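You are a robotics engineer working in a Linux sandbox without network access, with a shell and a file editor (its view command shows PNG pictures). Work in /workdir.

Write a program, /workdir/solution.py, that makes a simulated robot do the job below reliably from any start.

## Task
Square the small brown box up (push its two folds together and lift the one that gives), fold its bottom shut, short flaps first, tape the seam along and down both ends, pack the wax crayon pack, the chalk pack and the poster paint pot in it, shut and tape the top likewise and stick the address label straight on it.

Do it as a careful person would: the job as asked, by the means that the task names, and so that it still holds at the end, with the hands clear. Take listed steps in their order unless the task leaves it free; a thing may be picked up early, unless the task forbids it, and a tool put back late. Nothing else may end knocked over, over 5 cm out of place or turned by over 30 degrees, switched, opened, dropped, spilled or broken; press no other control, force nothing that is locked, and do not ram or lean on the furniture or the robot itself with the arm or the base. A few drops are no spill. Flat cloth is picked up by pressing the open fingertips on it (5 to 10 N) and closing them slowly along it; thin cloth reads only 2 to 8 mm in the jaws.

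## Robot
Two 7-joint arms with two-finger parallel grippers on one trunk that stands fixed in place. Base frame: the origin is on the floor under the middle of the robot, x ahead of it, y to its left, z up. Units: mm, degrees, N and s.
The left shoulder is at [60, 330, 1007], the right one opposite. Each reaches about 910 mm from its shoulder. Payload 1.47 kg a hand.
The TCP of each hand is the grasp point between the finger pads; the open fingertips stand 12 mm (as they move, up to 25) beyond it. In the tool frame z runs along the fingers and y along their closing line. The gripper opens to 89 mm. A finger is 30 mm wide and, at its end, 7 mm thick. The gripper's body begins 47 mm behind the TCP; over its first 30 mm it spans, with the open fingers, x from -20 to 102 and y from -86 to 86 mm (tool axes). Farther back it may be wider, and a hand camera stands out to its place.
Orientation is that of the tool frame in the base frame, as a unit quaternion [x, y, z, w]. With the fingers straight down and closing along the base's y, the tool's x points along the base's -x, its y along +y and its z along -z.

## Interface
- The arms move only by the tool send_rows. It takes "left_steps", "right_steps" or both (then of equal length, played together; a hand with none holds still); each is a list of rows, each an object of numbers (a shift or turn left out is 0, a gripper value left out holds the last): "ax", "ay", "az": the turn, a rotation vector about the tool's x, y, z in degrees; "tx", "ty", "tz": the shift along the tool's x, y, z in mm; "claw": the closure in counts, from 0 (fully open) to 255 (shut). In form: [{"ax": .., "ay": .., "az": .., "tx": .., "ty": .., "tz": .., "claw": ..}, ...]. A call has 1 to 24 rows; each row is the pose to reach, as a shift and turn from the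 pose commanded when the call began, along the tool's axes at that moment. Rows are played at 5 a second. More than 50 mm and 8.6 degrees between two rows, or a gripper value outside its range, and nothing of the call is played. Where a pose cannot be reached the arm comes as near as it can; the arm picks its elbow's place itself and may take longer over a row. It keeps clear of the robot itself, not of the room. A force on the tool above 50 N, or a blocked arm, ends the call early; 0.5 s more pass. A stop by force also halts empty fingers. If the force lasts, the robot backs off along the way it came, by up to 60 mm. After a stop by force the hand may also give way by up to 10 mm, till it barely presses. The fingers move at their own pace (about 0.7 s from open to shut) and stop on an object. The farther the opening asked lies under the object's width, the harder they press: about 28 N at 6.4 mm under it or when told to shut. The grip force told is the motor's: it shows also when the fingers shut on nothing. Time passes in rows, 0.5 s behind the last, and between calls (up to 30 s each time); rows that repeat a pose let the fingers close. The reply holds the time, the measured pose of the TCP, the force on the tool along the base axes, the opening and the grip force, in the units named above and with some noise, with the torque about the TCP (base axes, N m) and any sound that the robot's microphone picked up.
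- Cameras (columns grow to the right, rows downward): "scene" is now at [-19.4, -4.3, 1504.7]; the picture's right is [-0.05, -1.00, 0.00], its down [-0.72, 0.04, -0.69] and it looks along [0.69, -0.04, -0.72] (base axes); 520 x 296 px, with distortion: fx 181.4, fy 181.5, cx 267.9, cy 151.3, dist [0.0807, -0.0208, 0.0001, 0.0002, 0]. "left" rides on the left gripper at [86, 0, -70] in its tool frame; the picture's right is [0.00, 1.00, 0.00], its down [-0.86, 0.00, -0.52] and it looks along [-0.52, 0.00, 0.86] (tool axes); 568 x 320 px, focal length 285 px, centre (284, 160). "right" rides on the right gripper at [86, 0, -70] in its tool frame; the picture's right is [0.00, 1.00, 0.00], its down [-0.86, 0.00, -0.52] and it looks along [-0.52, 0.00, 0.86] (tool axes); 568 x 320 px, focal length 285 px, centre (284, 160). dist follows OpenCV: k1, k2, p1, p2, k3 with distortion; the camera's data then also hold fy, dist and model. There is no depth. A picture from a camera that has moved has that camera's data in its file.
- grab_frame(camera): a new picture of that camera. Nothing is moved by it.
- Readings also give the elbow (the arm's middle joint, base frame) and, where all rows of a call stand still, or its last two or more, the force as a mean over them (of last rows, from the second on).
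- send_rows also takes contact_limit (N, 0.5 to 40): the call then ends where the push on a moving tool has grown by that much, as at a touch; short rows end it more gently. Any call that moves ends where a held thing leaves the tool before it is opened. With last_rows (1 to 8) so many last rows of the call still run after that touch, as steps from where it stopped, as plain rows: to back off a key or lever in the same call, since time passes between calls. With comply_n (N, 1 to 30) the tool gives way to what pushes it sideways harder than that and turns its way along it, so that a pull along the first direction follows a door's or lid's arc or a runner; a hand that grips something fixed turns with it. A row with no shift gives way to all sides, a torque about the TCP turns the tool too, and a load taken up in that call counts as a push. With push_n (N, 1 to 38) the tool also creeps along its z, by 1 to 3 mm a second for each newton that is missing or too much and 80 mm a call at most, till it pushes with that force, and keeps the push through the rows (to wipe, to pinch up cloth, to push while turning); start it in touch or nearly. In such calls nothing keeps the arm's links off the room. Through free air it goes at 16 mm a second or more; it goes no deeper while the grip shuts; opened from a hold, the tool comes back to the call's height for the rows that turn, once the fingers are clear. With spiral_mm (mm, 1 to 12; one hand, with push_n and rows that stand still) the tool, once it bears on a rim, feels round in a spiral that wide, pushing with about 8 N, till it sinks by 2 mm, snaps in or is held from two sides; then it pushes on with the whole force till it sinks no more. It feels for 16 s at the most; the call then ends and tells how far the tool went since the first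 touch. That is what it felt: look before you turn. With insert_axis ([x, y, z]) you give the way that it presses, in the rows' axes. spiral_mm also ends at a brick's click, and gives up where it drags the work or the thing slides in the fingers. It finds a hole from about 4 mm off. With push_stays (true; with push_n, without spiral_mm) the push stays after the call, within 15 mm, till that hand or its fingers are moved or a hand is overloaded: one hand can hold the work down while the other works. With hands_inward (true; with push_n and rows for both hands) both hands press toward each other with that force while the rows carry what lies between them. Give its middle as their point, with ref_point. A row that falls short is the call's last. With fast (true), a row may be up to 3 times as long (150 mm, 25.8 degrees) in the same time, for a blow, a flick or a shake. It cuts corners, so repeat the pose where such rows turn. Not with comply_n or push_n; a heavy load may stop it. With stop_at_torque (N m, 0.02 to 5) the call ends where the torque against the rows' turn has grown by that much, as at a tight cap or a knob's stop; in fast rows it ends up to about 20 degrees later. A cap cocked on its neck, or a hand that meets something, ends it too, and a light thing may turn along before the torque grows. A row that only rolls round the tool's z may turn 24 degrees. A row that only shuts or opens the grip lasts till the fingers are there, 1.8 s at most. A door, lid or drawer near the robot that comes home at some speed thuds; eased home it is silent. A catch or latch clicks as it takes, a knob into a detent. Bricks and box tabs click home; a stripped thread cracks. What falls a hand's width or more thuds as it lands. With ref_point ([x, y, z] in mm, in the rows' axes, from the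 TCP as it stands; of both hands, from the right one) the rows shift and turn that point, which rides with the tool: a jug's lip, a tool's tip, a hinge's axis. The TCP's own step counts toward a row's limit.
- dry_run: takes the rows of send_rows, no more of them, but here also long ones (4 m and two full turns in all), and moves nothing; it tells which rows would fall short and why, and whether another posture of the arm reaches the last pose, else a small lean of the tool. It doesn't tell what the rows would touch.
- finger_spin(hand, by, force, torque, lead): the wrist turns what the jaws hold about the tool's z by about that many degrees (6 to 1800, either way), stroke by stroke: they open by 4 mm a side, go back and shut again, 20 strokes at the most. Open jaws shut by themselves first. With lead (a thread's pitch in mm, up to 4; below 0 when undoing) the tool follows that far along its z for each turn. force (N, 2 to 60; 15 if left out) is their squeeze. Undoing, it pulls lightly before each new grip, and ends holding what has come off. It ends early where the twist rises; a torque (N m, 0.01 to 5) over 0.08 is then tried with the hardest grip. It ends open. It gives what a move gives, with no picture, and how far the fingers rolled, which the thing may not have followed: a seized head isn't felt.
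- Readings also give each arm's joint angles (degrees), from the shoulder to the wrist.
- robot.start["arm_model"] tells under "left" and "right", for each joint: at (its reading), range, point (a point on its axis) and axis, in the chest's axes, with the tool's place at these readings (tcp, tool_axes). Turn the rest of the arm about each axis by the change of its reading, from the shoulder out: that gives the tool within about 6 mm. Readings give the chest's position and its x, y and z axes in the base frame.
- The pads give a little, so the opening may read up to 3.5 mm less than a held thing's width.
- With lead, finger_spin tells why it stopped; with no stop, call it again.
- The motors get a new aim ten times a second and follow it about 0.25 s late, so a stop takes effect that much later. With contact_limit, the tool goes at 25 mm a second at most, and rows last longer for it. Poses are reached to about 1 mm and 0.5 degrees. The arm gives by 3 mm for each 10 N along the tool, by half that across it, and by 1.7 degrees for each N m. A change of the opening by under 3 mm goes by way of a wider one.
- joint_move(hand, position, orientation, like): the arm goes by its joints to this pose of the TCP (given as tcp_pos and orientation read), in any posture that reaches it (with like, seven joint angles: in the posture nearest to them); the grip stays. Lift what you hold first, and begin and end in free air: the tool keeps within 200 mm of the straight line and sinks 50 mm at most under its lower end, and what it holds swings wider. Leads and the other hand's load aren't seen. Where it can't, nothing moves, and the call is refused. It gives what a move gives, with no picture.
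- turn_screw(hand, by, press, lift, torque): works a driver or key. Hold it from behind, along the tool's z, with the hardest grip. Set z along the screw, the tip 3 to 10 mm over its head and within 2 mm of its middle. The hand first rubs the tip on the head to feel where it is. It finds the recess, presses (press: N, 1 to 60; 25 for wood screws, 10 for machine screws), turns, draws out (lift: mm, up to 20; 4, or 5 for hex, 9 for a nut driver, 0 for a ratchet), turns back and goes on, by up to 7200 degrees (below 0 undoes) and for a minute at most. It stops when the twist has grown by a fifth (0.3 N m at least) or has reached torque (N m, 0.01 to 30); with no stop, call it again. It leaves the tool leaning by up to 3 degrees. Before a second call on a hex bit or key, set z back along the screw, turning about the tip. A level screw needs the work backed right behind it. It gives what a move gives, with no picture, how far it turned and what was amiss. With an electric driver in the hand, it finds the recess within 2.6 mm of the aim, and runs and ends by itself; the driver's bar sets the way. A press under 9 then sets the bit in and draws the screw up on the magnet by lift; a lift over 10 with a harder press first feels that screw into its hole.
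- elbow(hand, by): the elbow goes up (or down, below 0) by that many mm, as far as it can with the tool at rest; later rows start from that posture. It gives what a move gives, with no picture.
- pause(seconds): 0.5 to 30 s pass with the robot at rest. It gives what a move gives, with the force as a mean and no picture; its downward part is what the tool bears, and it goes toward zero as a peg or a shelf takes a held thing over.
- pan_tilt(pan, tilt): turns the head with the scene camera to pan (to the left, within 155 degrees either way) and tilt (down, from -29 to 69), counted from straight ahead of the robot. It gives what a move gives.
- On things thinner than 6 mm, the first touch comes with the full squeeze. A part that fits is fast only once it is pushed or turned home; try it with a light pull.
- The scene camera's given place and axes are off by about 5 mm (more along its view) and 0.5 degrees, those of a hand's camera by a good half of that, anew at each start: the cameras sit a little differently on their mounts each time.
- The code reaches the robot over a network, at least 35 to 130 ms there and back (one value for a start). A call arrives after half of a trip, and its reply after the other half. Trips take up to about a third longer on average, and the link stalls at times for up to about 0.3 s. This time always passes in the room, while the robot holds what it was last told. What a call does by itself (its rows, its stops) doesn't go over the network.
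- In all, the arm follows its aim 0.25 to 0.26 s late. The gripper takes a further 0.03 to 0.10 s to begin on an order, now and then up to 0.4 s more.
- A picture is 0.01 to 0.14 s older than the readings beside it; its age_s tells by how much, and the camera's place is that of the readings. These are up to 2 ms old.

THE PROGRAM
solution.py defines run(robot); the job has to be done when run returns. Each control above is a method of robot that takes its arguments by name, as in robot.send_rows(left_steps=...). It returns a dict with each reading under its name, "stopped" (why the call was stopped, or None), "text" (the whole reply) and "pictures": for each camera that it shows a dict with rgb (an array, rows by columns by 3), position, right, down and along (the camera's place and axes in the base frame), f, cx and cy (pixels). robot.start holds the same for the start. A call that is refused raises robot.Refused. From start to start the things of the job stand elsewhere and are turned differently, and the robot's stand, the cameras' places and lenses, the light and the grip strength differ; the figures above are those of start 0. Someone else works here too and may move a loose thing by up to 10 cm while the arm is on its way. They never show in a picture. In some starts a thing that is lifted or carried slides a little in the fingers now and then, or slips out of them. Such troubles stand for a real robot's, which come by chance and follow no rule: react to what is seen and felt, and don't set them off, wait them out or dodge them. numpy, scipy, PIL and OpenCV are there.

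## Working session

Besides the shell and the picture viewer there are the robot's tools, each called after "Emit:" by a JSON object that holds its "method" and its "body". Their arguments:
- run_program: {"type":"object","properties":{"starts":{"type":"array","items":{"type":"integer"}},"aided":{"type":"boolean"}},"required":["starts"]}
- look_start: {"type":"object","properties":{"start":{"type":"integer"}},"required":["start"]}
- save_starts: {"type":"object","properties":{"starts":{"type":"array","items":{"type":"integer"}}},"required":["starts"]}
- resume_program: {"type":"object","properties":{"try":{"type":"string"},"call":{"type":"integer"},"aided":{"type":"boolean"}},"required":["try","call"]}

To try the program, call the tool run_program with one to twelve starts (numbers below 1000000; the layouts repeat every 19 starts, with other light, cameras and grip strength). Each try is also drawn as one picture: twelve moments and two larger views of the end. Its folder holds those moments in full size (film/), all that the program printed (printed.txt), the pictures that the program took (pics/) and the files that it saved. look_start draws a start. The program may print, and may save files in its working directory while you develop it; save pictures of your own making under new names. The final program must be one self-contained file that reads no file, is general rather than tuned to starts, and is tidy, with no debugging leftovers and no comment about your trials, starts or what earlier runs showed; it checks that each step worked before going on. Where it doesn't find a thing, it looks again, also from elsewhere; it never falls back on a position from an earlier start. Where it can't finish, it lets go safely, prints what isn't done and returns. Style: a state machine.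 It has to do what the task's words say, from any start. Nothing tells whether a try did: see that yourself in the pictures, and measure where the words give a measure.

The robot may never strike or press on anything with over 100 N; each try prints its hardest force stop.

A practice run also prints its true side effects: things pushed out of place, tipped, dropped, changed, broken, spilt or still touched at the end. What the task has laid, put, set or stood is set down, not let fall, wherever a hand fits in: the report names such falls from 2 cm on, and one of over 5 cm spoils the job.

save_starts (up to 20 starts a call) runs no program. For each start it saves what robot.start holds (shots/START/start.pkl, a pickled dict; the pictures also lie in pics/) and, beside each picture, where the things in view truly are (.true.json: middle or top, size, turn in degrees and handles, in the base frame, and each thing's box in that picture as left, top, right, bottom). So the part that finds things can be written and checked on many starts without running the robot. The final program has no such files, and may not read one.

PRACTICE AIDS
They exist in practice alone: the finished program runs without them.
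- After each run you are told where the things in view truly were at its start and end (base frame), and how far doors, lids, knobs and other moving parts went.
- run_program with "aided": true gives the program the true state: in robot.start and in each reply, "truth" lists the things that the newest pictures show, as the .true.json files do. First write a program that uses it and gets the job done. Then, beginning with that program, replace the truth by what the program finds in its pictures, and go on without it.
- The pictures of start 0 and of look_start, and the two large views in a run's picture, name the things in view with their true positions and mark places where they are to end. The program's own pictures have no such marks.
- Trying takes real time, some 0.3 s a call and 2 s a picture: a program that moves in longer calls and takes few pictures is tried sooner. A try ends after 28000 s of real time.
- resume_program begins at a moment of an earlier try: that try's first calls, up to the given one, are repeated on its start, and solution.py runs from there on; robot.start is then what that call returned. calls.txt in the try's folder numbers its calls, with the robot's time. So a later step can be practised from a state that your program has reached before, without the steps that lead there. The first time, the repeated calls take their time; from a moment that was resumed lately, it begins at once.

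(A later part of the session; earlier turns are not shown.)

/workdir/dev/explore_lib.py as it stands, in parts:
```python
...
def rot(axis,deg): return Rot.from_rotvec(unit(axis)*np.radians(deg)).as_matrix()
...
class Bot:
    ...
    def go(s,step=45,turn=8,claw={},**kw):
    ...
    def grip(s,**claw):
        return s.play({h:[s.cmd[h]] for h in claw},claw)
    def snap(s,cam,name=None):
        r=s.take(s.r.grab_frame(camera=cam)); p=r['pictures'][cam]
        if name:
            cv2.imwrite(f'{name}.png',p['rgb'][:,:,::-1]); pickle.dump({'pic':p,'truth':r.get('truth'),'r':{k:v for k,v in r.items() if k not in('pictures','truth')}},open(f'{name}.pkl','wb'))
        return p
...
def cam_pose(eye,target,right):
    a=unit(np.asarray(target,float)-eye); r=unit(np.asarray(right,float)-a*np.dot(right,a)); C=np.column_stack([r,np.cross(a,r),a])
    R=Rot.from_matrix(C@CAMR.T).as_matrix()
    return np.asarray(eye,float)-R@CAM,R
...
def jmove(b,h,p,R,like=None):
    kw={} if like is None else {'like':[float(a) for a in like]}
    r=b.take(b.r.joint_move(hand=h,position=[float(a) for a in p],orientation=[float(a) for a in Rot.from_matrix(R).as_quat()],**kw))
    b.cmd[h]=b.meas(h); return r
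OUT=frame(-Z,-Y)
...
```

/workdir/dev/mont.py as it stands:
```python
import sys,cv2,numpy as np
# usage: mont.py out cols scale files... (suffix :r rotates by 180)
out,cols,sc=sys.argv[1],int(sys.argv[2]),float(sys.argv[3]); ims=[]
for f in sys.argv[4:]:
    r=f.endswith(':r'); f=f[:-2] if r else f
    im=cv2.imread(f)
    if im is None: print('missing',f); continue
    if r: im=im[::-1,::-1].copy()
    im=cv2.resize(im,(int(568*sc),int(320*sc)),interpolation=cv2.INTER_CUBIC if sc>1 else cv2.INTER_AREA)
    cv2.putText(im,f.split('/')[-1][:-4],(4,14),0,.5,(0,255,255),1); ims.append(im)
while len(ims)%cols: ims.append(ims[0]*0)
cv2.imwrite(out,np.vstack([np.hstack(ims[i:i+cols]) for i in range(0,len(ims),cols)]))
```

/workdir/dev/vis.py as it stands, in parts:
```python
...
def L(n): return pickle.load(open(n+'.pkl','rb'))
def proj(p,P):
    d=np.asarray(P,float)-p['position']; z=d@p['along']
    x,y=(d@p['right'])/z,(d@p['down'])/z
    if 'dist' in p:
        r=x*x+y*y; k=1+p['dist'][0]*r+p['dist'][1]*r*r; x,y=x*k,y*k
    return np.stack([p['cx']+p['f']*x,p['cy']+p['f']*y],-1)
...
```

```bash
cd /workdir; cat dev/kin.py; ls runs/010_start0 runs/010_start0/*; cat shots/16/pics/*scene*.true.json
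```

```text
import numpy as np, pickle
from scipy.spatial.transform import Rotation as Rot
def rodr(a,t):
    K=np.array([[0,-a[2],a[1]],[a[2],0,-a[0]],[-a[1],a[0],0]]); return np.eye(3)+np.sin(t)*K+(1-np.cos(t))*K@K
class Kin:
    def __init__(s,m,chest=(0,0,1007.)):
        s.at=np.array(m['at']); s.rng=np.array(m['range']); s.pt=np.array(m['point'])+chest; s.ax=np.array(m['axis']); s.ax/=np.linalg.norm(s.ax,axis=1)[:,None]
        s.tcp=np.array(m['tcp'])+chest; s.R=np.array(m['tool_axes']).T
    def fk(s,q,full=False):
        R=np.eye(3); t=np.zeros(3); P=[];A=[]
        for i in range(7):
            P.append(R@s.pt[i]+t); A.append(R@s.ax[i])
            Ri=rodr(s.ax[i],np.radians(q[i]-s.at[i])); t=t+R@(s.pt[i]-Ri@s.pt[i]); R=R@Ri
        p=R@s.tcp+t
        if full: return p,R@s.R,np.array(P),np.array(A)
        return p,R@s.R
    def ik(s,p,R,q,it=60):
        q=np.array(q,float)
        for k in range(it):
            p1,R1,P,A=s.fk(q,True)
            e=np.r_[p-p1,200*Rot.from_matrix(R@R1.T).as_rotvec()]
            if np.linalg.norm(e)<.3: break
            J=np.vstack([np.cross(A,p1-P).T,200*A.T])
            free=np.ones(7,bool)
            for _ in range(2):
                Jf=J*free; dq=np.degrees(Jf.T@np.linalg.solve(Jf@Jf.T+100*np.eye(6),e)); dq*=min(1,20/np.abs(dq).max())
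                free&=~(((q+dq)<s.rng[:,0]+2)|((q+dq)>s.rng[:,1]-2))
            q=np.clip(q+dq,s.rng[:,0]+2,s.rng[:,1]-2)
        return q,np.linalg.norm(e)
def load(i=16):
    st=pickle.load(open(f'/workdir/shots/{i}/start.pkl','rb'))
    return {h:Kin(st['arm_model'][h]) for h in('left','right')}
if __name__=='__main__':
    np.set_printoptions(precision=1,suppress=True,linewidth=150)
    K=load()
    for h,k in K.items():
        p,R,P,A=k.fk(np.zeros(7),True); print(h,p,R,P,A,sep='\n')
    print(K['right'].fk([78.3, -34.5, -44.4, 119.7, -23.4, 86.7, -139.2]))
runs/010_start0/calls.txt
runs/010_start0/film.png
runs/010_start0/l1.pkl
runs/010_start0/l1.png
runs/010_start0/printed.txt
runs/010_start0/r1.pkl
runs/010_start0/r1.png
runs/010_start0/r2.pkl
runs/010_start0/r2.png
runs/010_start0/sc.pkl
runs/010_start0/sc.png
runs/010_start0/solution.py

runs/010_start0:
calls.txt
film
film.png
l1.pkl
l1.png
pics
printed.txt
r1.pkl
r1.png
r2.pkl
r2.png
sc.pkl
sc.png
solution.py

runs/010_start0/film:
00_0s.png
01_0s.png
02_6s.png
03_6s.png
04_6s.png
05_7s.png
06_7s.png
07_13s.png
08_13s.png
09_13s.png
10_14s.png
11_14s.png

runs/010_start0/pics:
000_left.json
000_left.png
000_right.json
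000_right.png
000_scene.json
000_scene.png
005_scene.json
005_scene.png
007_right.json
007_right.png
008_left.json
008_left.png
011_right.json
011_right.png
{"time_s": 0.0, "things": [{"name": "small brown box", "centre": [673.0, -185.0, 734.0], "size": [220.0, 101.0, 4.0], "yaw": -90.0, "tilt": 0, "foot_top_z": [732.0, 735.0]}, {"name": "wax crayon pack", "centre": [598.0, 2.0, 741.0], "size": [55.0, 95.0, 22.0], "yaw": -87.0, "tilt": 0, "foot_top_z": [730.0, 752.0], "box": [256, 158, 268, 175]}, {"name": "small brown box inside", "top": [628.0, -185.0, 810.0], "size": [208.0, 138.0], "yaw": -90.0}, {"name": "chalk pack", "centre": [593.0, 90.0, 748.0], "size": [48.0, 86.0, 36.0], "yaw": -94.0, "tilt": 0, "foot_top_z": [730.0, 766.0], "box": [239, 158, 251, 175]}, {"name": "poster paint pot", "centre": [687.0, 173.0, 758.0], "size": [48.0, 48.0, 56.0], "yaw": -54.0, "tilt": 0, "foot_top_z": [730.0, 786.0], "box": [227, 154, 236, 158]}, {"name": "address label", "centre": [803.0, 40.0, 805.0], "size": [70.0, 164.0, 0.0], "yaw": -90.0, "tilt": 0, "foot_top_z": [804.0, 806.0], "box": [248, 123, 261, 142]}, {"name": "small brown box front bottom flap", "centre": [584.0, -185.0, 734.0], "handles": [[554.0, -150.0, 734.0]], "moves": "turns", "axis": [0.0, 1.0, 0.0], "pivot": [622.0, -185.0, 734.0], "now": 0.0, "shut_open": [90.0, 0.0], "box": [277, 162, 320, 174]}, {"name": "small brown box left bottom flap", "centre": [588.0, -150.0, 740.0], "handles": [[558.0, -174.0, 741.0]], "moves": "turns", "axis": [0.0, -1.0, 0.03], "pivot": [626.0, -150.0, 740.0], "now": 0.0, "shut_open": [90.0, 0.0], "box": [277, 160, 306, 173]}, {"name": "small brown box back bottom flap", "centre": [584.0, -335.0, 743.0], "handles": [[554.0, -371.0, 743.0]], "moves": "turns", "axis": [0.0, -1.0, 0.0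], "pivot": [622.0, -335.0, 743.0], "now": 0.0, "shut_open": [90.0, 0.0], "box": [304, 159, 350, 172]}, {"name": "small brown box left wall", "centre": [673.0, -150.0, 740.0], "moves": "turns", "axis": [-1.0, 0.0, 0.0], "pivot": [673.0, -225.0, 741.0], "now": 2.0, "shut_open": [90.0, 0.0], "box": [275, 147, 303, 162]}, {"name": "label feeder", "centre": [804.0, 40.0, 767.0], "size": [120.0, 118.0, 75.0], "yaw": -90.0, "tilt": 0, "foot_top_z": [730.0, 805.0], "box": [244, 125, 266, 147]}, {"name": "small brown box back wall", "centre": [673.0, -335.0, 743.0], "moves": "turns", "axis": [-1.0, 0.0, 0.0], "pivot": [673.0, -445.0, 741.0], "now": 178.0, "shut_open": [90.0, 0.0], "box": [301, 147, 345, 161]}]}
```

```bash
cd /workdir; python dev/mont.py m.png 3 1 runs/010_start0/{sc,r1,l1}.png runs/010_start3/{sc,r1,l1}.png runs/010_start5/{sc,r1,l1}.png runs/010_start7/{r2,r1,l1}.png
```

```text
(no output)
```

View /workdir/m.png

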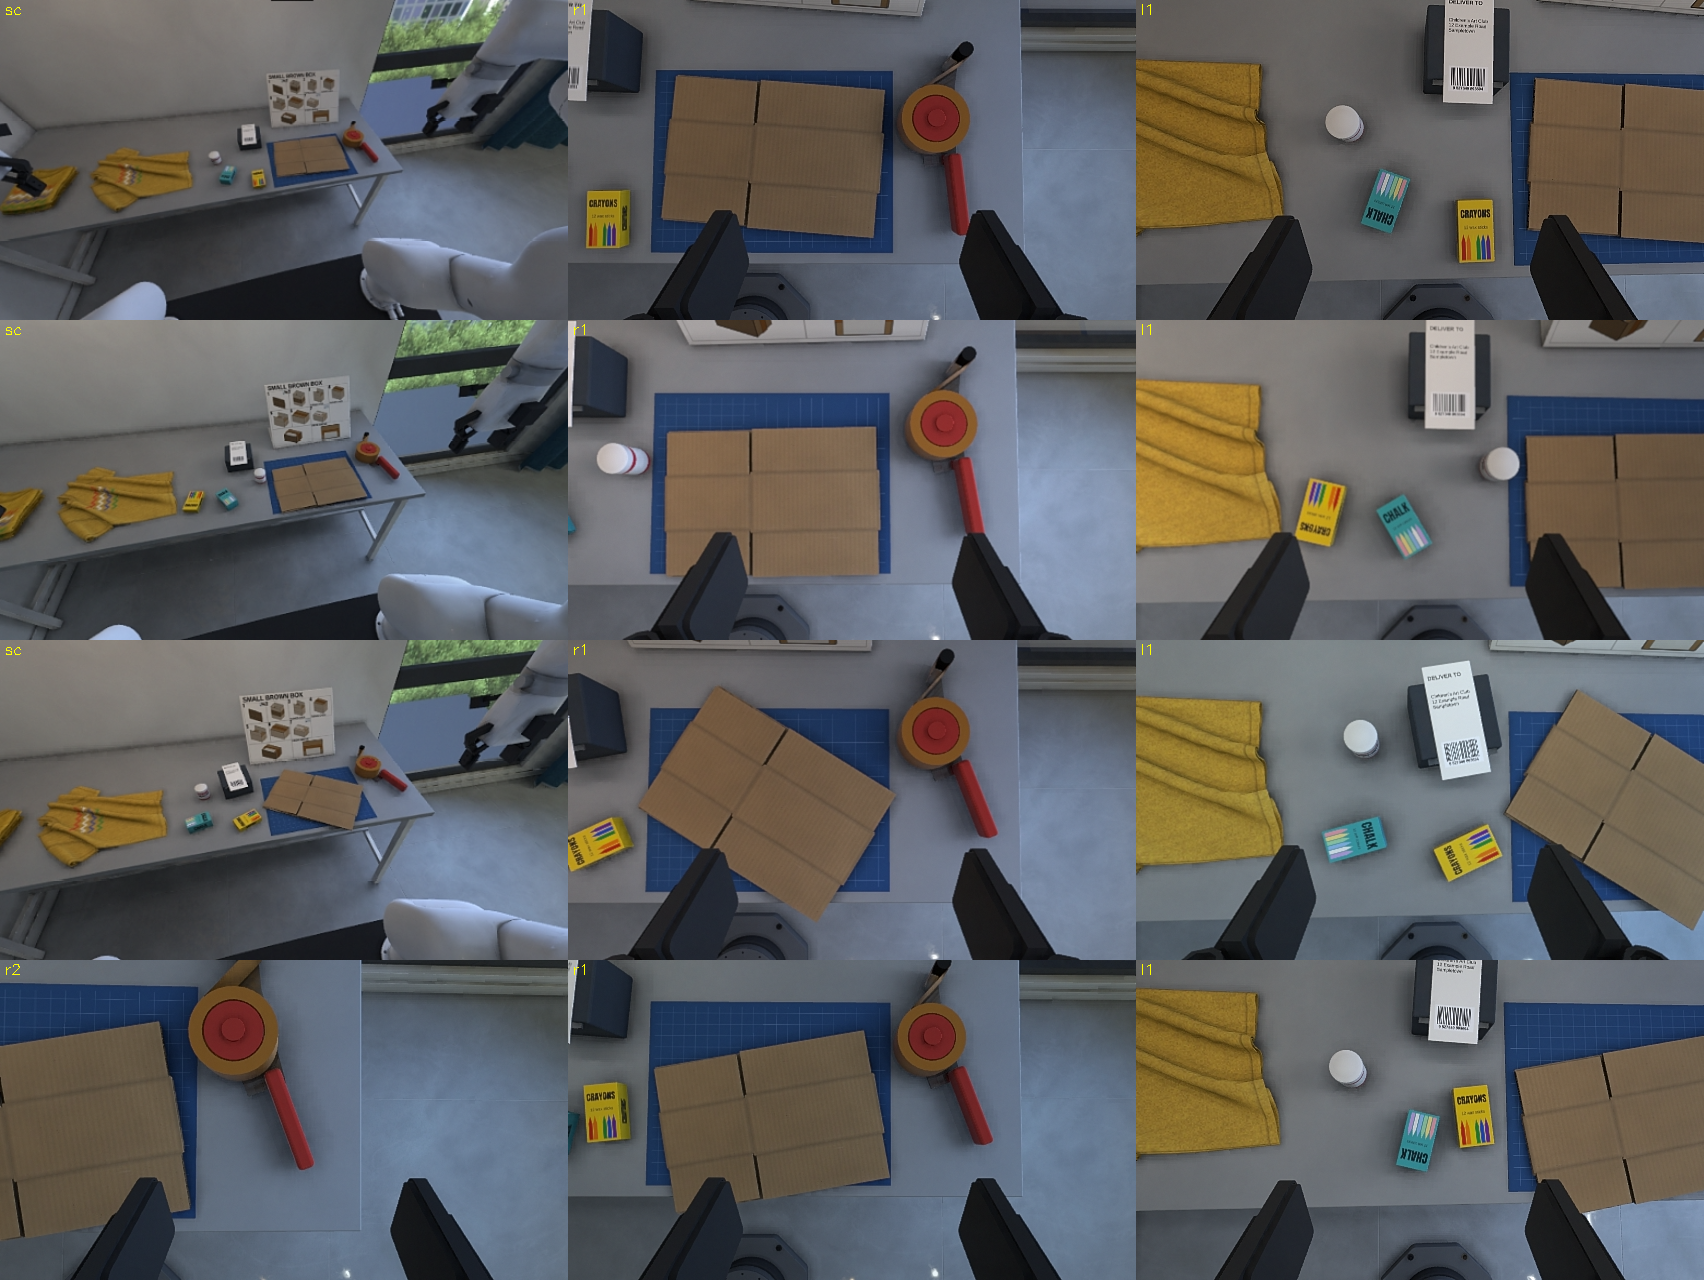

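View /workdir/all_scene.png

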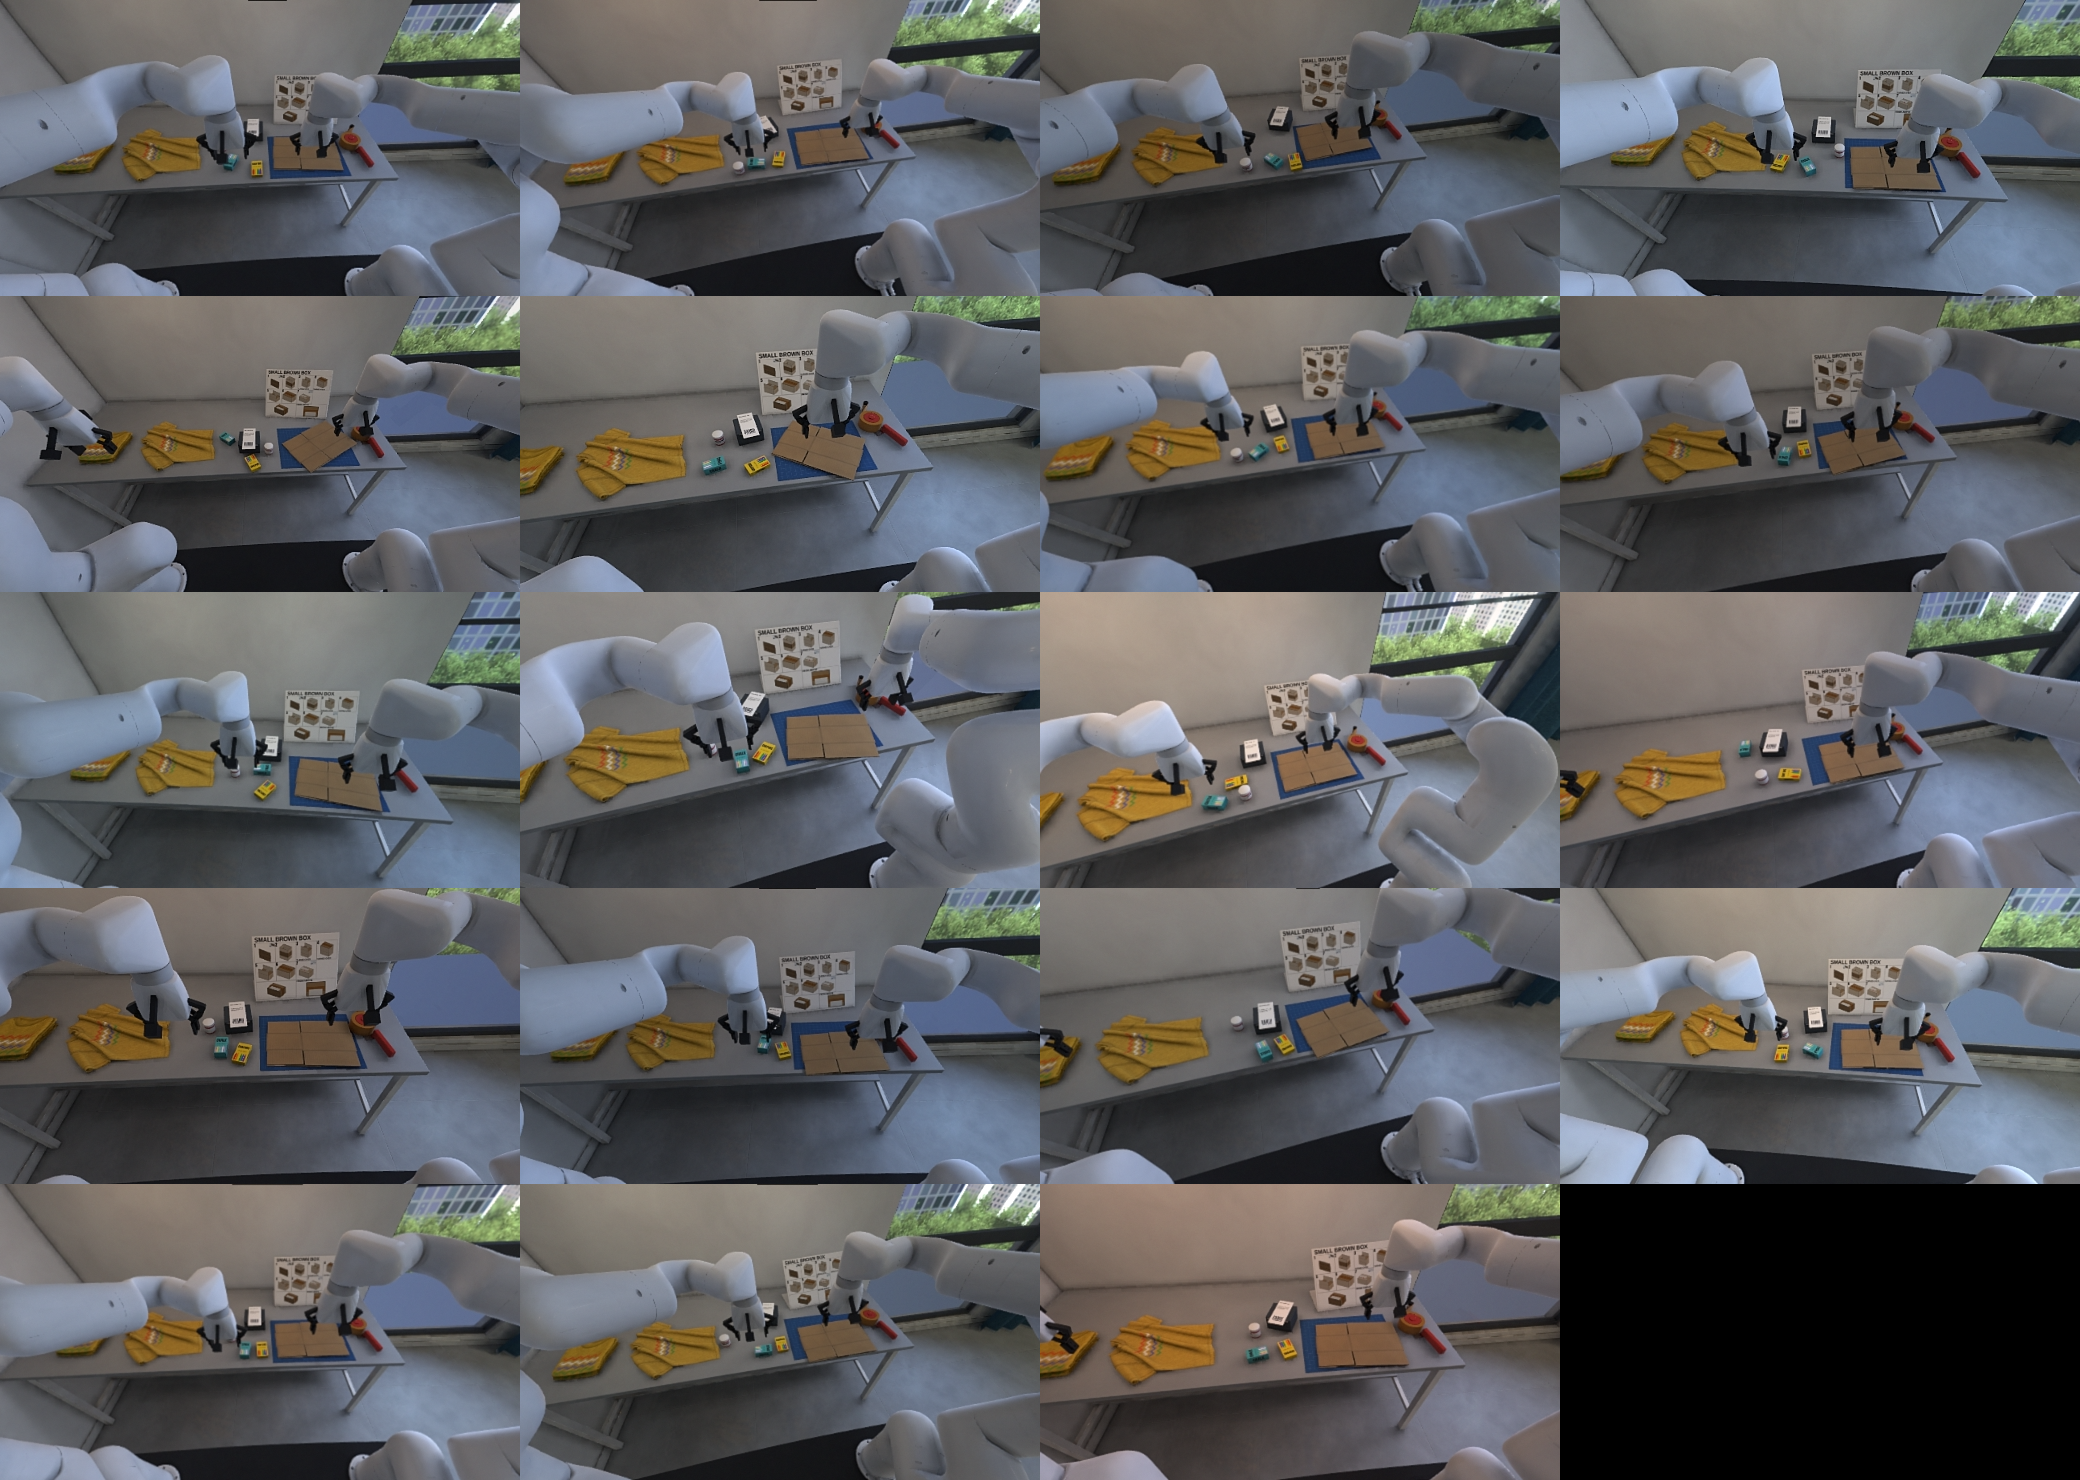

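```bash
cd /workdir; ls dev; ls runs/005_start16 runs/004_start16 runs/003_start16; tail -n +88 runs/005_start16/solution.py; cat runs/005_start16/printed.txt | cut -c1-330 | head -60
```

```text
e1.py
e2.py
e3.py
e4.py
e5.py
e6.py
explore_lib.py
kin.py
mont.py
vis.py
runs/003_start16:
box1.pkl
box1.png
box2.pkl
box2.png
calls.txt
film
film.png
gun1.pkl
gun1.png
gun2.pkl
gun2.png
gun3.pkl
gun3.png
gun4.pkl
gun4.png
lab1.pkl
lab1.png
lab2.pkl
lab2.png
lab3.pkl
lab3.png
pics
printed.txt
scene1.pkl
scene1.png
sheet1.pkl
sheet1.png
sheet2.pkl
sheet2.png
solution.py

runs/004_start16:
b1.pkl
b1.png
calls.txt
film
film.png
g1.pkl
g1.png
g2.pkl
g2.png
g3.pkl
g3.png
g4.pkl
g4.png
g5.pkl
g5.png
g6.pkl
g6.png
g7.pkl
g7.png
g8.pkl
g8.png
g9.pkl
g9.png
pics
printed.txt
scene1.pkl
scene1.png
solution.py

runs/005_start16:
calls.txt
film
film.png
l0.pkl
l0.png
pics
printed.txt
r0.pkl
r0.png
r10.pkl
r10.png
r45.pkl
r45.png
r90.pkl
r90.png
solution.py
    return '; '.join(o)
def tip(p,R,d=25): return (np.asarray(p,float)-R[:,2]*d,R)
def run(robot):
    b=Bot(robot)
    RL=lean(-33,28,-33+0); RR=lean(60,15,60)
    # closing line along y for both
    RL=frame(lean(-33,28)[:,2],y=-Y); RR=frame(lean(30,15)[:,2],y=-Y)
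    jmove(b,'left',[550,50,980],RL,[0,0,0,90,0,90,0])
    jmove(b,'right',[600,-460,980],RR,[0,0,0,90,0,90,0])
    b.grip(left=255,right=255)
    b.snap('scene')
    b.go(left=tip([673,-58,780],RL),right=tip([673,-462,780],RR)); b.state()
    b.go(left=tip([673,-58,720],RL),contact_limit=3); b.state('ltouch')
    b.go(right=tip([673,-462,720],RR),contact_limit=3); b.state('rtouch')
    b.snap('left','l0'); b.snap('right','r0')
    zl=b.meas('left')[0][2]; zr=b.meas('right')[0][2]
    pl=b.cmd['left'][0]+[0,0,2]; pr=b.cmd['right'][0]+[0,0,2]
    b.go(left=(pl,RL),right=(pr,RR)); b.state('up')
    b.go(left=(pl+[0,-10,0],RL)); b.state('lin'); print(boxstate(b.last))
    b.go(right=(pr+[0,40,0],RR),contact_limit=4); b.state('rin'); print(boxstate(b.last))
    p0=b.meas('right')[0]
    for a in [5,10,20,30,45,60,75,90]:
        t=np.radians(a)
        b.go(right=(p0+[0,150*(1-np.cos(t))+3,150*np.sin(t)],RR),step=10); b.state(a)
        if a in(10,45,90): b.snap('scene'); b.snap('right','r%d'%a)
        print(boxstate(b.last))
    b.go(right=(b.cmd['right'][0]+[0,-60,10],RR),step=10); b.state(); print(boxstate(b.last))
    b.go(right=(b.cmd['right'][0]+[0,-100,10],RR),step=10); b.state(); print(boxstate(b.last))
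    b.take(robot.pause(seconds=5)); print(boxstate(b.last))
 t=10.9 | l [663.  -49.8 804. ] F[ 0.  -0.9 -0.1] w0.0 g22.3 | r [ 666.  -464.9  805. ] F[-0.6  0.6 -0.7] w0.2 g22.9
STOP stopped in row 2 (left hand): the force on the tool changed by as much as was asked; the commanded pose now lies on the row's line, as far along as the tool got
ltouch t=13.6 | l [663.4 -50.6 760.6] F[ 0.4 -0.5  0.9] w0.0 g22.4 | r [ 666.  -464.8  805.4] F[-0.6  0.   0.6] w0.2 g22.8
STOP stopped in row 2 (right hand): the force on the tool changed by as much as was asked; the commanded pose now lies on the row's line, as far along as the tool got
rtouch t=16.5 | l [662.6 -49.9 760.6] F[0.  0.8 1.1] w0.0 g22.9 | r [ 665.3 -466.1  759.4] F[-0.2  0.  -0.5] w0.2 g22.7
up t=17.7 | l [662.4 -50.8 762.6] F[ 0.2 -0.1 -0.1] w0.0 g22.7 | r [ 665.4 -464.7  760.3] F[ 0.1 -0.1 -0.3] w0.2 g23.0
lin t=18.6 | l [662.7 -60.4 761.8] F[-0.2 -0.8  0. ] w0.0 g22.5 | r [ 665.4 -465.4  760.6] F[ 0.  -0.9  0. ] w0.2 g22.9
box[673.0, -185.0, 734.0] yaw-90.0 tilt0; le wa=2; ri wa=2; le bo fl=0; ba wa=178; le to fl=0; ri to fl=-0; fr bo fl=0; ba bo fl=0; fr to fl=0
STOP stopped in row 1 (right hand): the force on the tool changed by as much as was asked; the commanded pose now lies on the row's line, as far along as the tool got
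rin t=20.4 | l [663.8 -57.2 761.2] F[ 0.3  1.4 -0.8] w0.0 g22.4 | r [ 665.5 -447.5  760.4] F[ 1.3 -1.7  1.1] w0.2 g22.9
box[674.0, -179.0, 734.0] yaw-90.0 tilt0; ri wa=2; le wa=2; le bo fl=0; ba wa=178; ri to fl=-0; le to fl=0; ba bo fl=0; fr bo fl=0; ba to fl=0
5 t=21.5 | l [663.9 -56.5 761.2] F[0.2 2.4 0.3] w0.0 g22.8 | r [ 665.6 -445.8  773.8] F[ 0.4 -3.4 -0.1] w0.2 g22.7
box[674.0, -177.0, 738.0] yaw-90.0 tilt2; ri wa=2; le wa=2; le bo fl=0; ba wa=178; ri to fl=-0; le to fl=0; ba bo fl=0; fr bo fl=0; ba to fl=0
10 t=22.5 | l [664.3 -55.8 761.3] F[-0.1  3.6  0.7] w0.0 g22.3 | r [ 665.6 -444.6  787.4] F[ 0.7 -3.9  0.4] w0.2 g22.3
box[674.0, -177.0, 742.0] yaw-90.0 tilt4; le wa=2; ri wa=2; le bo fl=0; ba wa=178; ri to fl=-0; le to fl=0; fr bo fl=0; ba bo fl=0; ba to fl=0; fr to fl=0
20 t=24.1 | l [664.6 -54.2 761.3] F[-0.4  5.4  0.2] w0.0 g22.8 | r [ 665.7 -439.8  812.7] F[ 0.4 -5.9  0.7] w0.2 g22.3
box[675.0, -175.0, 749.0] yaw-90.0 tilt8; le wa=2; ri wa=2; le bo fl=0; ba wa=178; ri to fl=-0; le to fl=0; fr bo fl=0; ba bo fl=0; ba to fl=0; fr to fl=0
30 t=25.4 | l [665.2 -52.2 761.4] F[0.6 7.7 2. ] w0.0 g22.5 | r [ 666.5 -432.6  837.9] F[-0.4 -8.6  1.3] w0.2 g22.6
box[676.0, -171.0, 757.0] yaw-90.0 tilt12; le wa=2; ri wa=2; le bo fl=0; ba wa=178; le to fl=0; ri to fl=-0; fr bo fl=0; ba bo fl=0; fr to fl=0; ba to fl=0
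45 t=26.8 | l [666.7 -47.1 760.8] F[-1.6 13.   2.4] w0.0 g22.5 | r [ 665.1 -417.   873.7] F[  0.8 -16.6   5.6] w0.2 g22.2
box[676.0, -164.0, 767.0] yaw-91.0 tilt18; le wa=2; ri wa=2; le bo fl=0; ba wa=178; le to fl=0; ri to fl=-0; fr bo fl=0; ba bo fl=0; fr to fl=0; ba to fl=0
60 t=28.9 | l [665.6 -52.  762. ] F[0.6 7.2 0.5] w0.0 g23.2 | r [ 667.1 -357.8  892.1] F[ 0.9 -6.2  7.2] w0.2 g22.7
box[676.0, -177.0, 734.0] yaw-90.0 tilt0; le wa=67; le bo fl=0; ri wa=67; le to fl=-0; ba wa=113; ri to fl=-0; ba bo fl=0; fr bo fl=0; ba to fl=0; fr to fl=0
75 t=30.4 | l [664.7 -55.2 762.7] F[-0.4  5.7  3. ] w0.0 g22.6 | r [ 665.5 -321.1  902.7] F[ 0.9 -3.1  1.6] w0.2 g23.1
box[674.0, -219.0, 734.0] yaw-90.0 tilt0; le wa=98; ri wa=98; le bo fl=0; le to fl=-0; ba wa=82; ri to fl=-0; ba bo fl=0; ba to fl=0; fr bo fl=0; fr to fl=0
90 t=31.6 | l [665.9 -50.8 760.5] F[-1.4 10.2 -0.2] w0.0 g22.4 | r [ 666.2 -301.2  909. ] F[  0.4 -10.7   1.2] w0.2 g23.2
box[674.0, -239.0, 745.0] yaw-91.0 tilt3; le wa=111; ri wa=111; le bo fl=0; le to fl=-0; ri bo fl=-0; ba wa=69; ri to fl=-0; ba bo fl=0; ba to fl=0; fr bo fl=0; fr to fl=0
 t=33.9 | l [663.7 -57.9 761.2] F[-0.3 -0.2  0.9] w0.0 g23.1 | r [ 664.8 -351.6  919.1] F[ 1.  -1.   0.9] w0.2 g22.8
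box[673.0, -194.0, 734.0] yaw-90.0 tilt0; le wa=54; ba wa=126; le bo fl=0; ba bo fl=0; le to fl=-0; ri wa=54; ba to fl=0; ri bo fl=-0; ri to fl=-0; fr bo fl=0; fr to fl=0
 t=36.7 | l [663.7 -57.7 761.2] F[ 0.4 -0.3 -0.8] w0.0 g22.6 | r [ 665.9 -451.4  926.4] F[ 0.1 -0.7 -0.6] w0.2 g22.8
box[673.0, -194.0, 734.0] yaw-90.0 tilt0; le wa=50; le bo fl=0; le to fl=-0; fr bo fl=0; ri wa=50; fr to fl=0; ba wa=130; ri bo fl=-0; ri to fl=-0; ba bo fl=0; ba to fl=0
box[673.0, -194.0, 734.0] yaw-90.0 tilt0; le wa=50; le bo fl=0; le to fl=-0; fr bo fl=0; ri wa=50; fr to fl=0; ba wa=130; ri bo fl=-0; ri to fl=-0; ba bo fl=0; ba to fl=0
```

View /workdir/runs/005_start16/film.png

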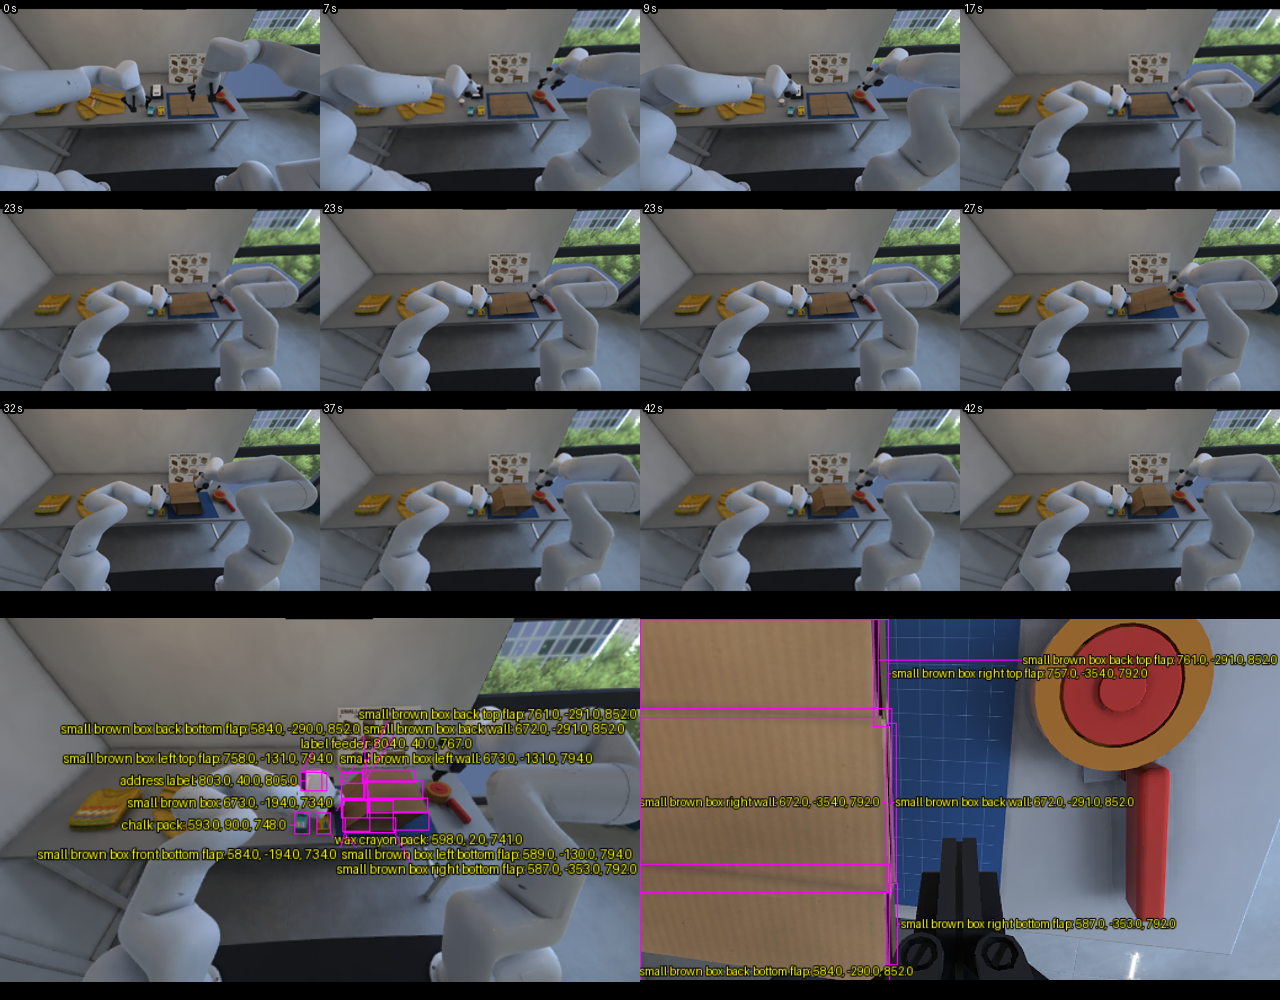

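```bash
cd /workdir; cat > dev/e7.py <<'E'
def run(robot):
    b=Bot(robot)
    jmove(b,'left',[400,300,1100],OUT,[0,0,0,90,0,90,0])
    jmove(b,'right',[480,-150,1000],OUT,[0,0,0,90,0,90,0])
    eye=np.array([480,170,1070.])
    p,R=cam_pose(eye,[480,-150,1070],X)
    print(p,R)
    jmove(b,'left',p,R,[0,0,0,90,0,90,0])
    b.snap('left','side_open')
    b.grip(right=255); b.snap('left','side_shut')
    b.go(right=(np.array([480,-150,1000.]),rot(Z,-90)@OUT),turn=8); b.snap('left','back_shut')
    b.grip(right=110); b.snap('left','back_half')
    b.grip(right=0); b.snap('left','back_open')
    b.go(left=cam_pose(eye+[0,80,130],[480,-150,1200],X)); b.snap('left','back_high')
    b.go(right=(np.array([480,-150,1000.]),OUT),turn=8); b.snap('left','side_high')
E
cat dev/explore_lib.py dev/e7.py > solution.py
```

```text
(no output)
```

Emit:
{"method": "run_program", "body": {"starts": [16], "aided": true}}

```text
start 16: the program ran to its end; ended at 22 s after 16 calls; force stops 0; side effects: none; picture: runs/011_start16/film.png
truly, at the start (base frame, mm): small brown box middle [673.0, -185.0, 734.0], turned -90.0 degrees; wax crayon pack middle [598.0, 2.0, 741.0], turned -87.0 degrees; small brown box inside top [628.0, -185.0, 810.0], turned -90.0 degrees; chalk pack middle [593.0, 90.0, 748.0], turned -94.0 degrees; poster paint pot middle [687.0, 173.0, 758.0], turned -54.0 degrees; address label middle [803.0, 40.0, 805.0], turned -90.0 degrees; small brown box front bottom flap middle [584.0, -185.0, 734.0], turned to 0.0 degrees (shut 90.0, open 0.0); small brown box left bottom flap middle [588.0, -150.0, 740.0], turned to 0.0 degrees (shut 90.0, open 0.0); small brown box back bottom flap middle [584.0, -335.0, 743.0], turned to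 0.0 degrees (shut 90.0, open 0.0); small brown box left wall middle [673.0, -150.0, 740.0], turned to 2.0 degrees (shut 90.0, open 0.0); label feeder middle [804.0, 40.0, 767.0], turned -90.0 degrees; small brown box back wall middle [673.0, -335.0, 743.0], turned to 178.0 degrees (shut 90.0, open 0.0)
truly, at the end (base frame, mm): wax crayon pack middle [598.0, 2.0, 741.0], turned -87.0 degrees; small brown box inside top [628.0, -185.0, 810.0], turned -90.0 degrees; chalk pack middle [593.0, 90.0, 748.0], turned -94.0 degrees; poster paint pot middle [687.0, 173.0, 758.0], turned -54.0 degrees; address label middle [803.0, 40.0, 805.0], turned -90.0 degrees; small brown box left bottom flap middle [588.0, -150.0, 740.0], turned to 0.0 degrees (shut 90.0, open 0.0); small brown box front bottom flap middle [584.0, -185.0, 734.0], turned to 0.0 degrees (shut 90.0, open 0.0); small brown box left wall middle [673.0, -150.0, 740.0], turned to 2.0 degrees (shut 90.0, open 0.0); small brown box back bottom flap middle [584.0, -335.0, 743.0], turned to 0.0 degrees (shut 90.0, open 0.0); small brown box back wall middle [673.0, -335.0, 743.0], turned to 178.0 degrees (shut 90.0, open 0.0); small brown box left top flap middle [758.0, -150.0, 740.0], turned to 0.0 degrees (shut 90.0, open 0.0); small brown box back top flap middle [762.0, -335.0, 743.0], turned to 0.0 degrees (shut 90.0, open 0.0); label feeder middle [804.0, 40.0, 767.0], turned -90.0 degrees
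truly, parts that move: small brown box front bottom flap turns from 90 (shut) to 0 (open) degrees: 0 at the start, 0 to 0 on the way, 0 at the end; small brown box left bottom flap turns from 90 (shut) to 0 (open) degrees: 0 at the start, 0 to 0 on the way, 0 at the end; small brown box back bottom flap turns from 90 (shut) to 0 (open) degrees: 0 at the start, 0 to 0 on the way, 0 at the end; small brown box left wall turns from 90 (shut) to 0 (open) degrees: 2 at the start, 2 to 2 on the way, 2 at the end; small brown box back wall turns from 90 (shut) to 0 (open) degrees: 178 at the start, 178 to 178 on the way, 178 at the end; small brown box left top flap turns from 90 (shut) to 0 (open) degrees: 0 at the start, 0 to 0 on the way, 0 at the end; small brown box front top flap turns from 90 (shut) to 0 (open) degrees: 0 at the start, 0 to 0 on the way, 0 at the end; small brown box back top flap turns from 90 (shut) to 0 (open) degrees: 0 at the start, 0 to 0 on the way, 0 at the end
[ 480.    65.6 1107.4] [[ 0.   1.   0. ]
 [ 0.5  0.  -0.9]
 [-0.9  0.  -0.5]]
```

```bash
cd /workdir; cat > dev/g.py <<'E'
import sys; sys.path.insert(0,'dev')
from vis import *
from scipy.spatial.transform import Rotation as Rot
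ims=[]
for n in ['side_open','side_shut','back_shut','back_half','back_open','back_high','side_high']:
    d=L('runs/011_start16/'+n); p=d['pic']; r=d['r']
    T=np.array(r['right_tcp_pos']); R=Rot.from_quat(r['right_orientation']).as_matrix()
    ax=0 if n.startswith('side') else 1
    s=2.; hi='high' in n
    zs=np.arange(-330 if hi else -210,-90 if hi else 40,1/s)[:480]; xs=np.arange(-110,120,1/s)
    if not hi: zs=np.arange(-200,40,1/s)
    Zg,Xg=np.meshgrid(zs,xs,indexing='ij')
    P=T+Zg[...,None]*R[:,2]+Xg[...,None]*R[:,ax]
    uv=(proj(p,P)-.5).astype(np.float32)
    im=cv2.remap(p['rgb'][:,:,::-1],uv[...,0],uv[...,1],cv2.INTER_CUBIC)
    im=(255*(im/255.)**.6).astype(np.uint8)
    for z in range(-320,40,20):
        k=int((z-zs[0])*s)
        if 0<=k<480: im[k,::5]=(0,255,0); cv2.putText(im,str(z),(0,k-2),0,.4,(0,255,255))
    for x in range(-100,120,20):
        k=int((x-xs[0])*s); im[::5,k]=(0,255,0); cv2.putText(im,str(x),(k,10),0,.35,(0,255,255))
    cv2.putText(im,n,(300,470),0,.6,(0,0,255)); ims.append(im)
ims.append(ims[0]*0)
cv2.imwrite('m.png',np.vstack([np.hstack(ims[:4]),np.hstack(ims[4:])]))
E
python dev/g.py
```

```text
Traceback (most recent call last):
  File "/workdir/dev/g.py", line 7, in <module>
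    T=np.array(r['right_tcp_pos']); R=Rot.from_quat(r['right_orientation']).as_matrix()
               ~^^^^^^^^^^^^^^^^^
KeyError: 'right_tcp_pos'
```

View /workdir/m.png

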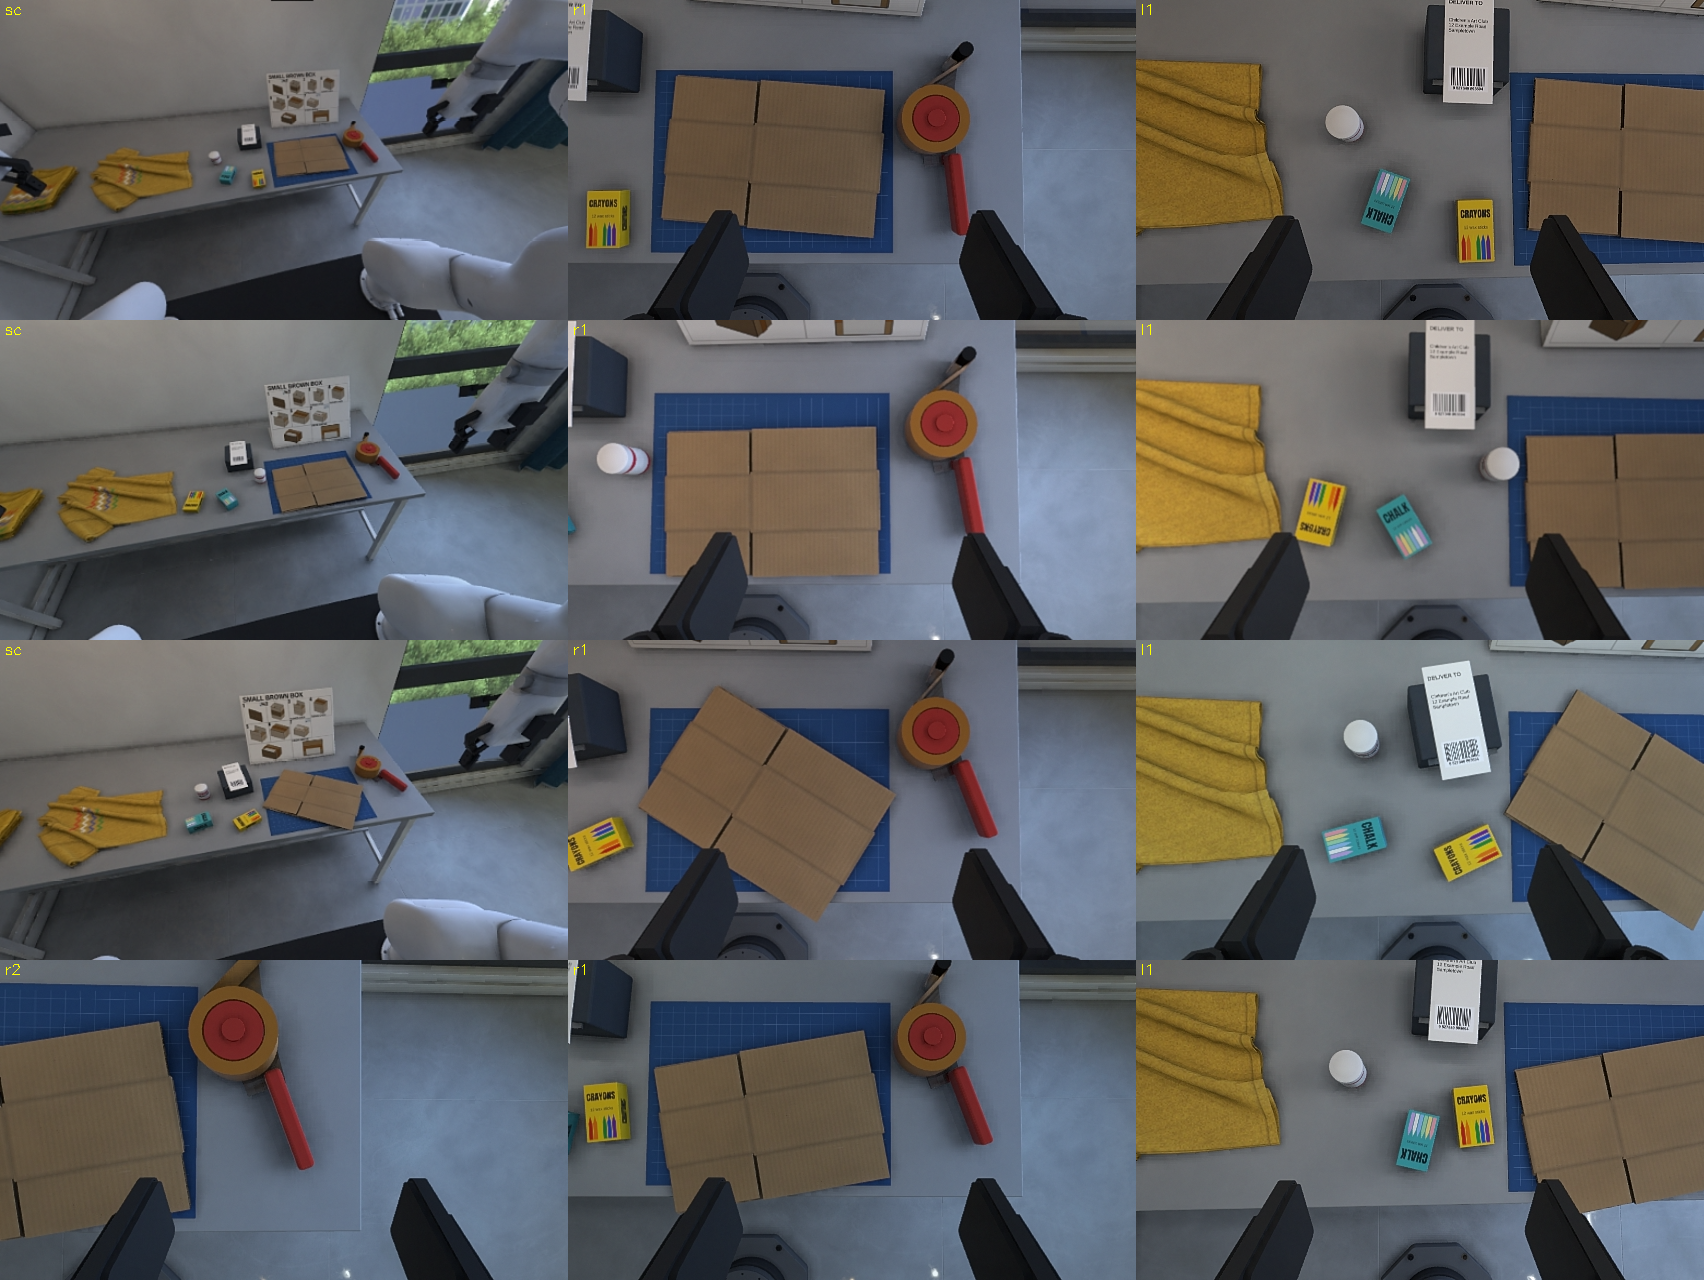

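```bash
cd /workdir; python - <<'E'
s=open('dev/g.py').read()
s=s.replace("T=np.array(r['right_tcp_pos']); R=Rot.from_quat(r['right_orientation']).as_matrix()","T=np.array([480,-150,1000.]); R=np.diag([1.,-1,-1]); R=R if n.startswith('side') else Rot.from_euler('z',-90,degrees=True).as_matrix()@R")
open('dev/g.py','w').write(s)
E
python dev/g.py; python -c "
import sys; sys.path.insert(0,'dev')
from vis import *
d=L('runs/011_start16/side_open'); print(d['r'], {k:v for k,v in d['pic'].items() if k!='rgb'})"
```

```text
{'stopped': None, 'text': 'taken', 'taken': ''} {'position': array([ 480.5,  170.8, 1070.5]), 'right': array([ 1., -0., -0.]), 'down': array([0., 0., 1.]), 'along': array([-0., -1.,  0.]), 'f': 284.9, 'cx': 284.0, 'cy': 160.0, 'age_s': 0.134}
```

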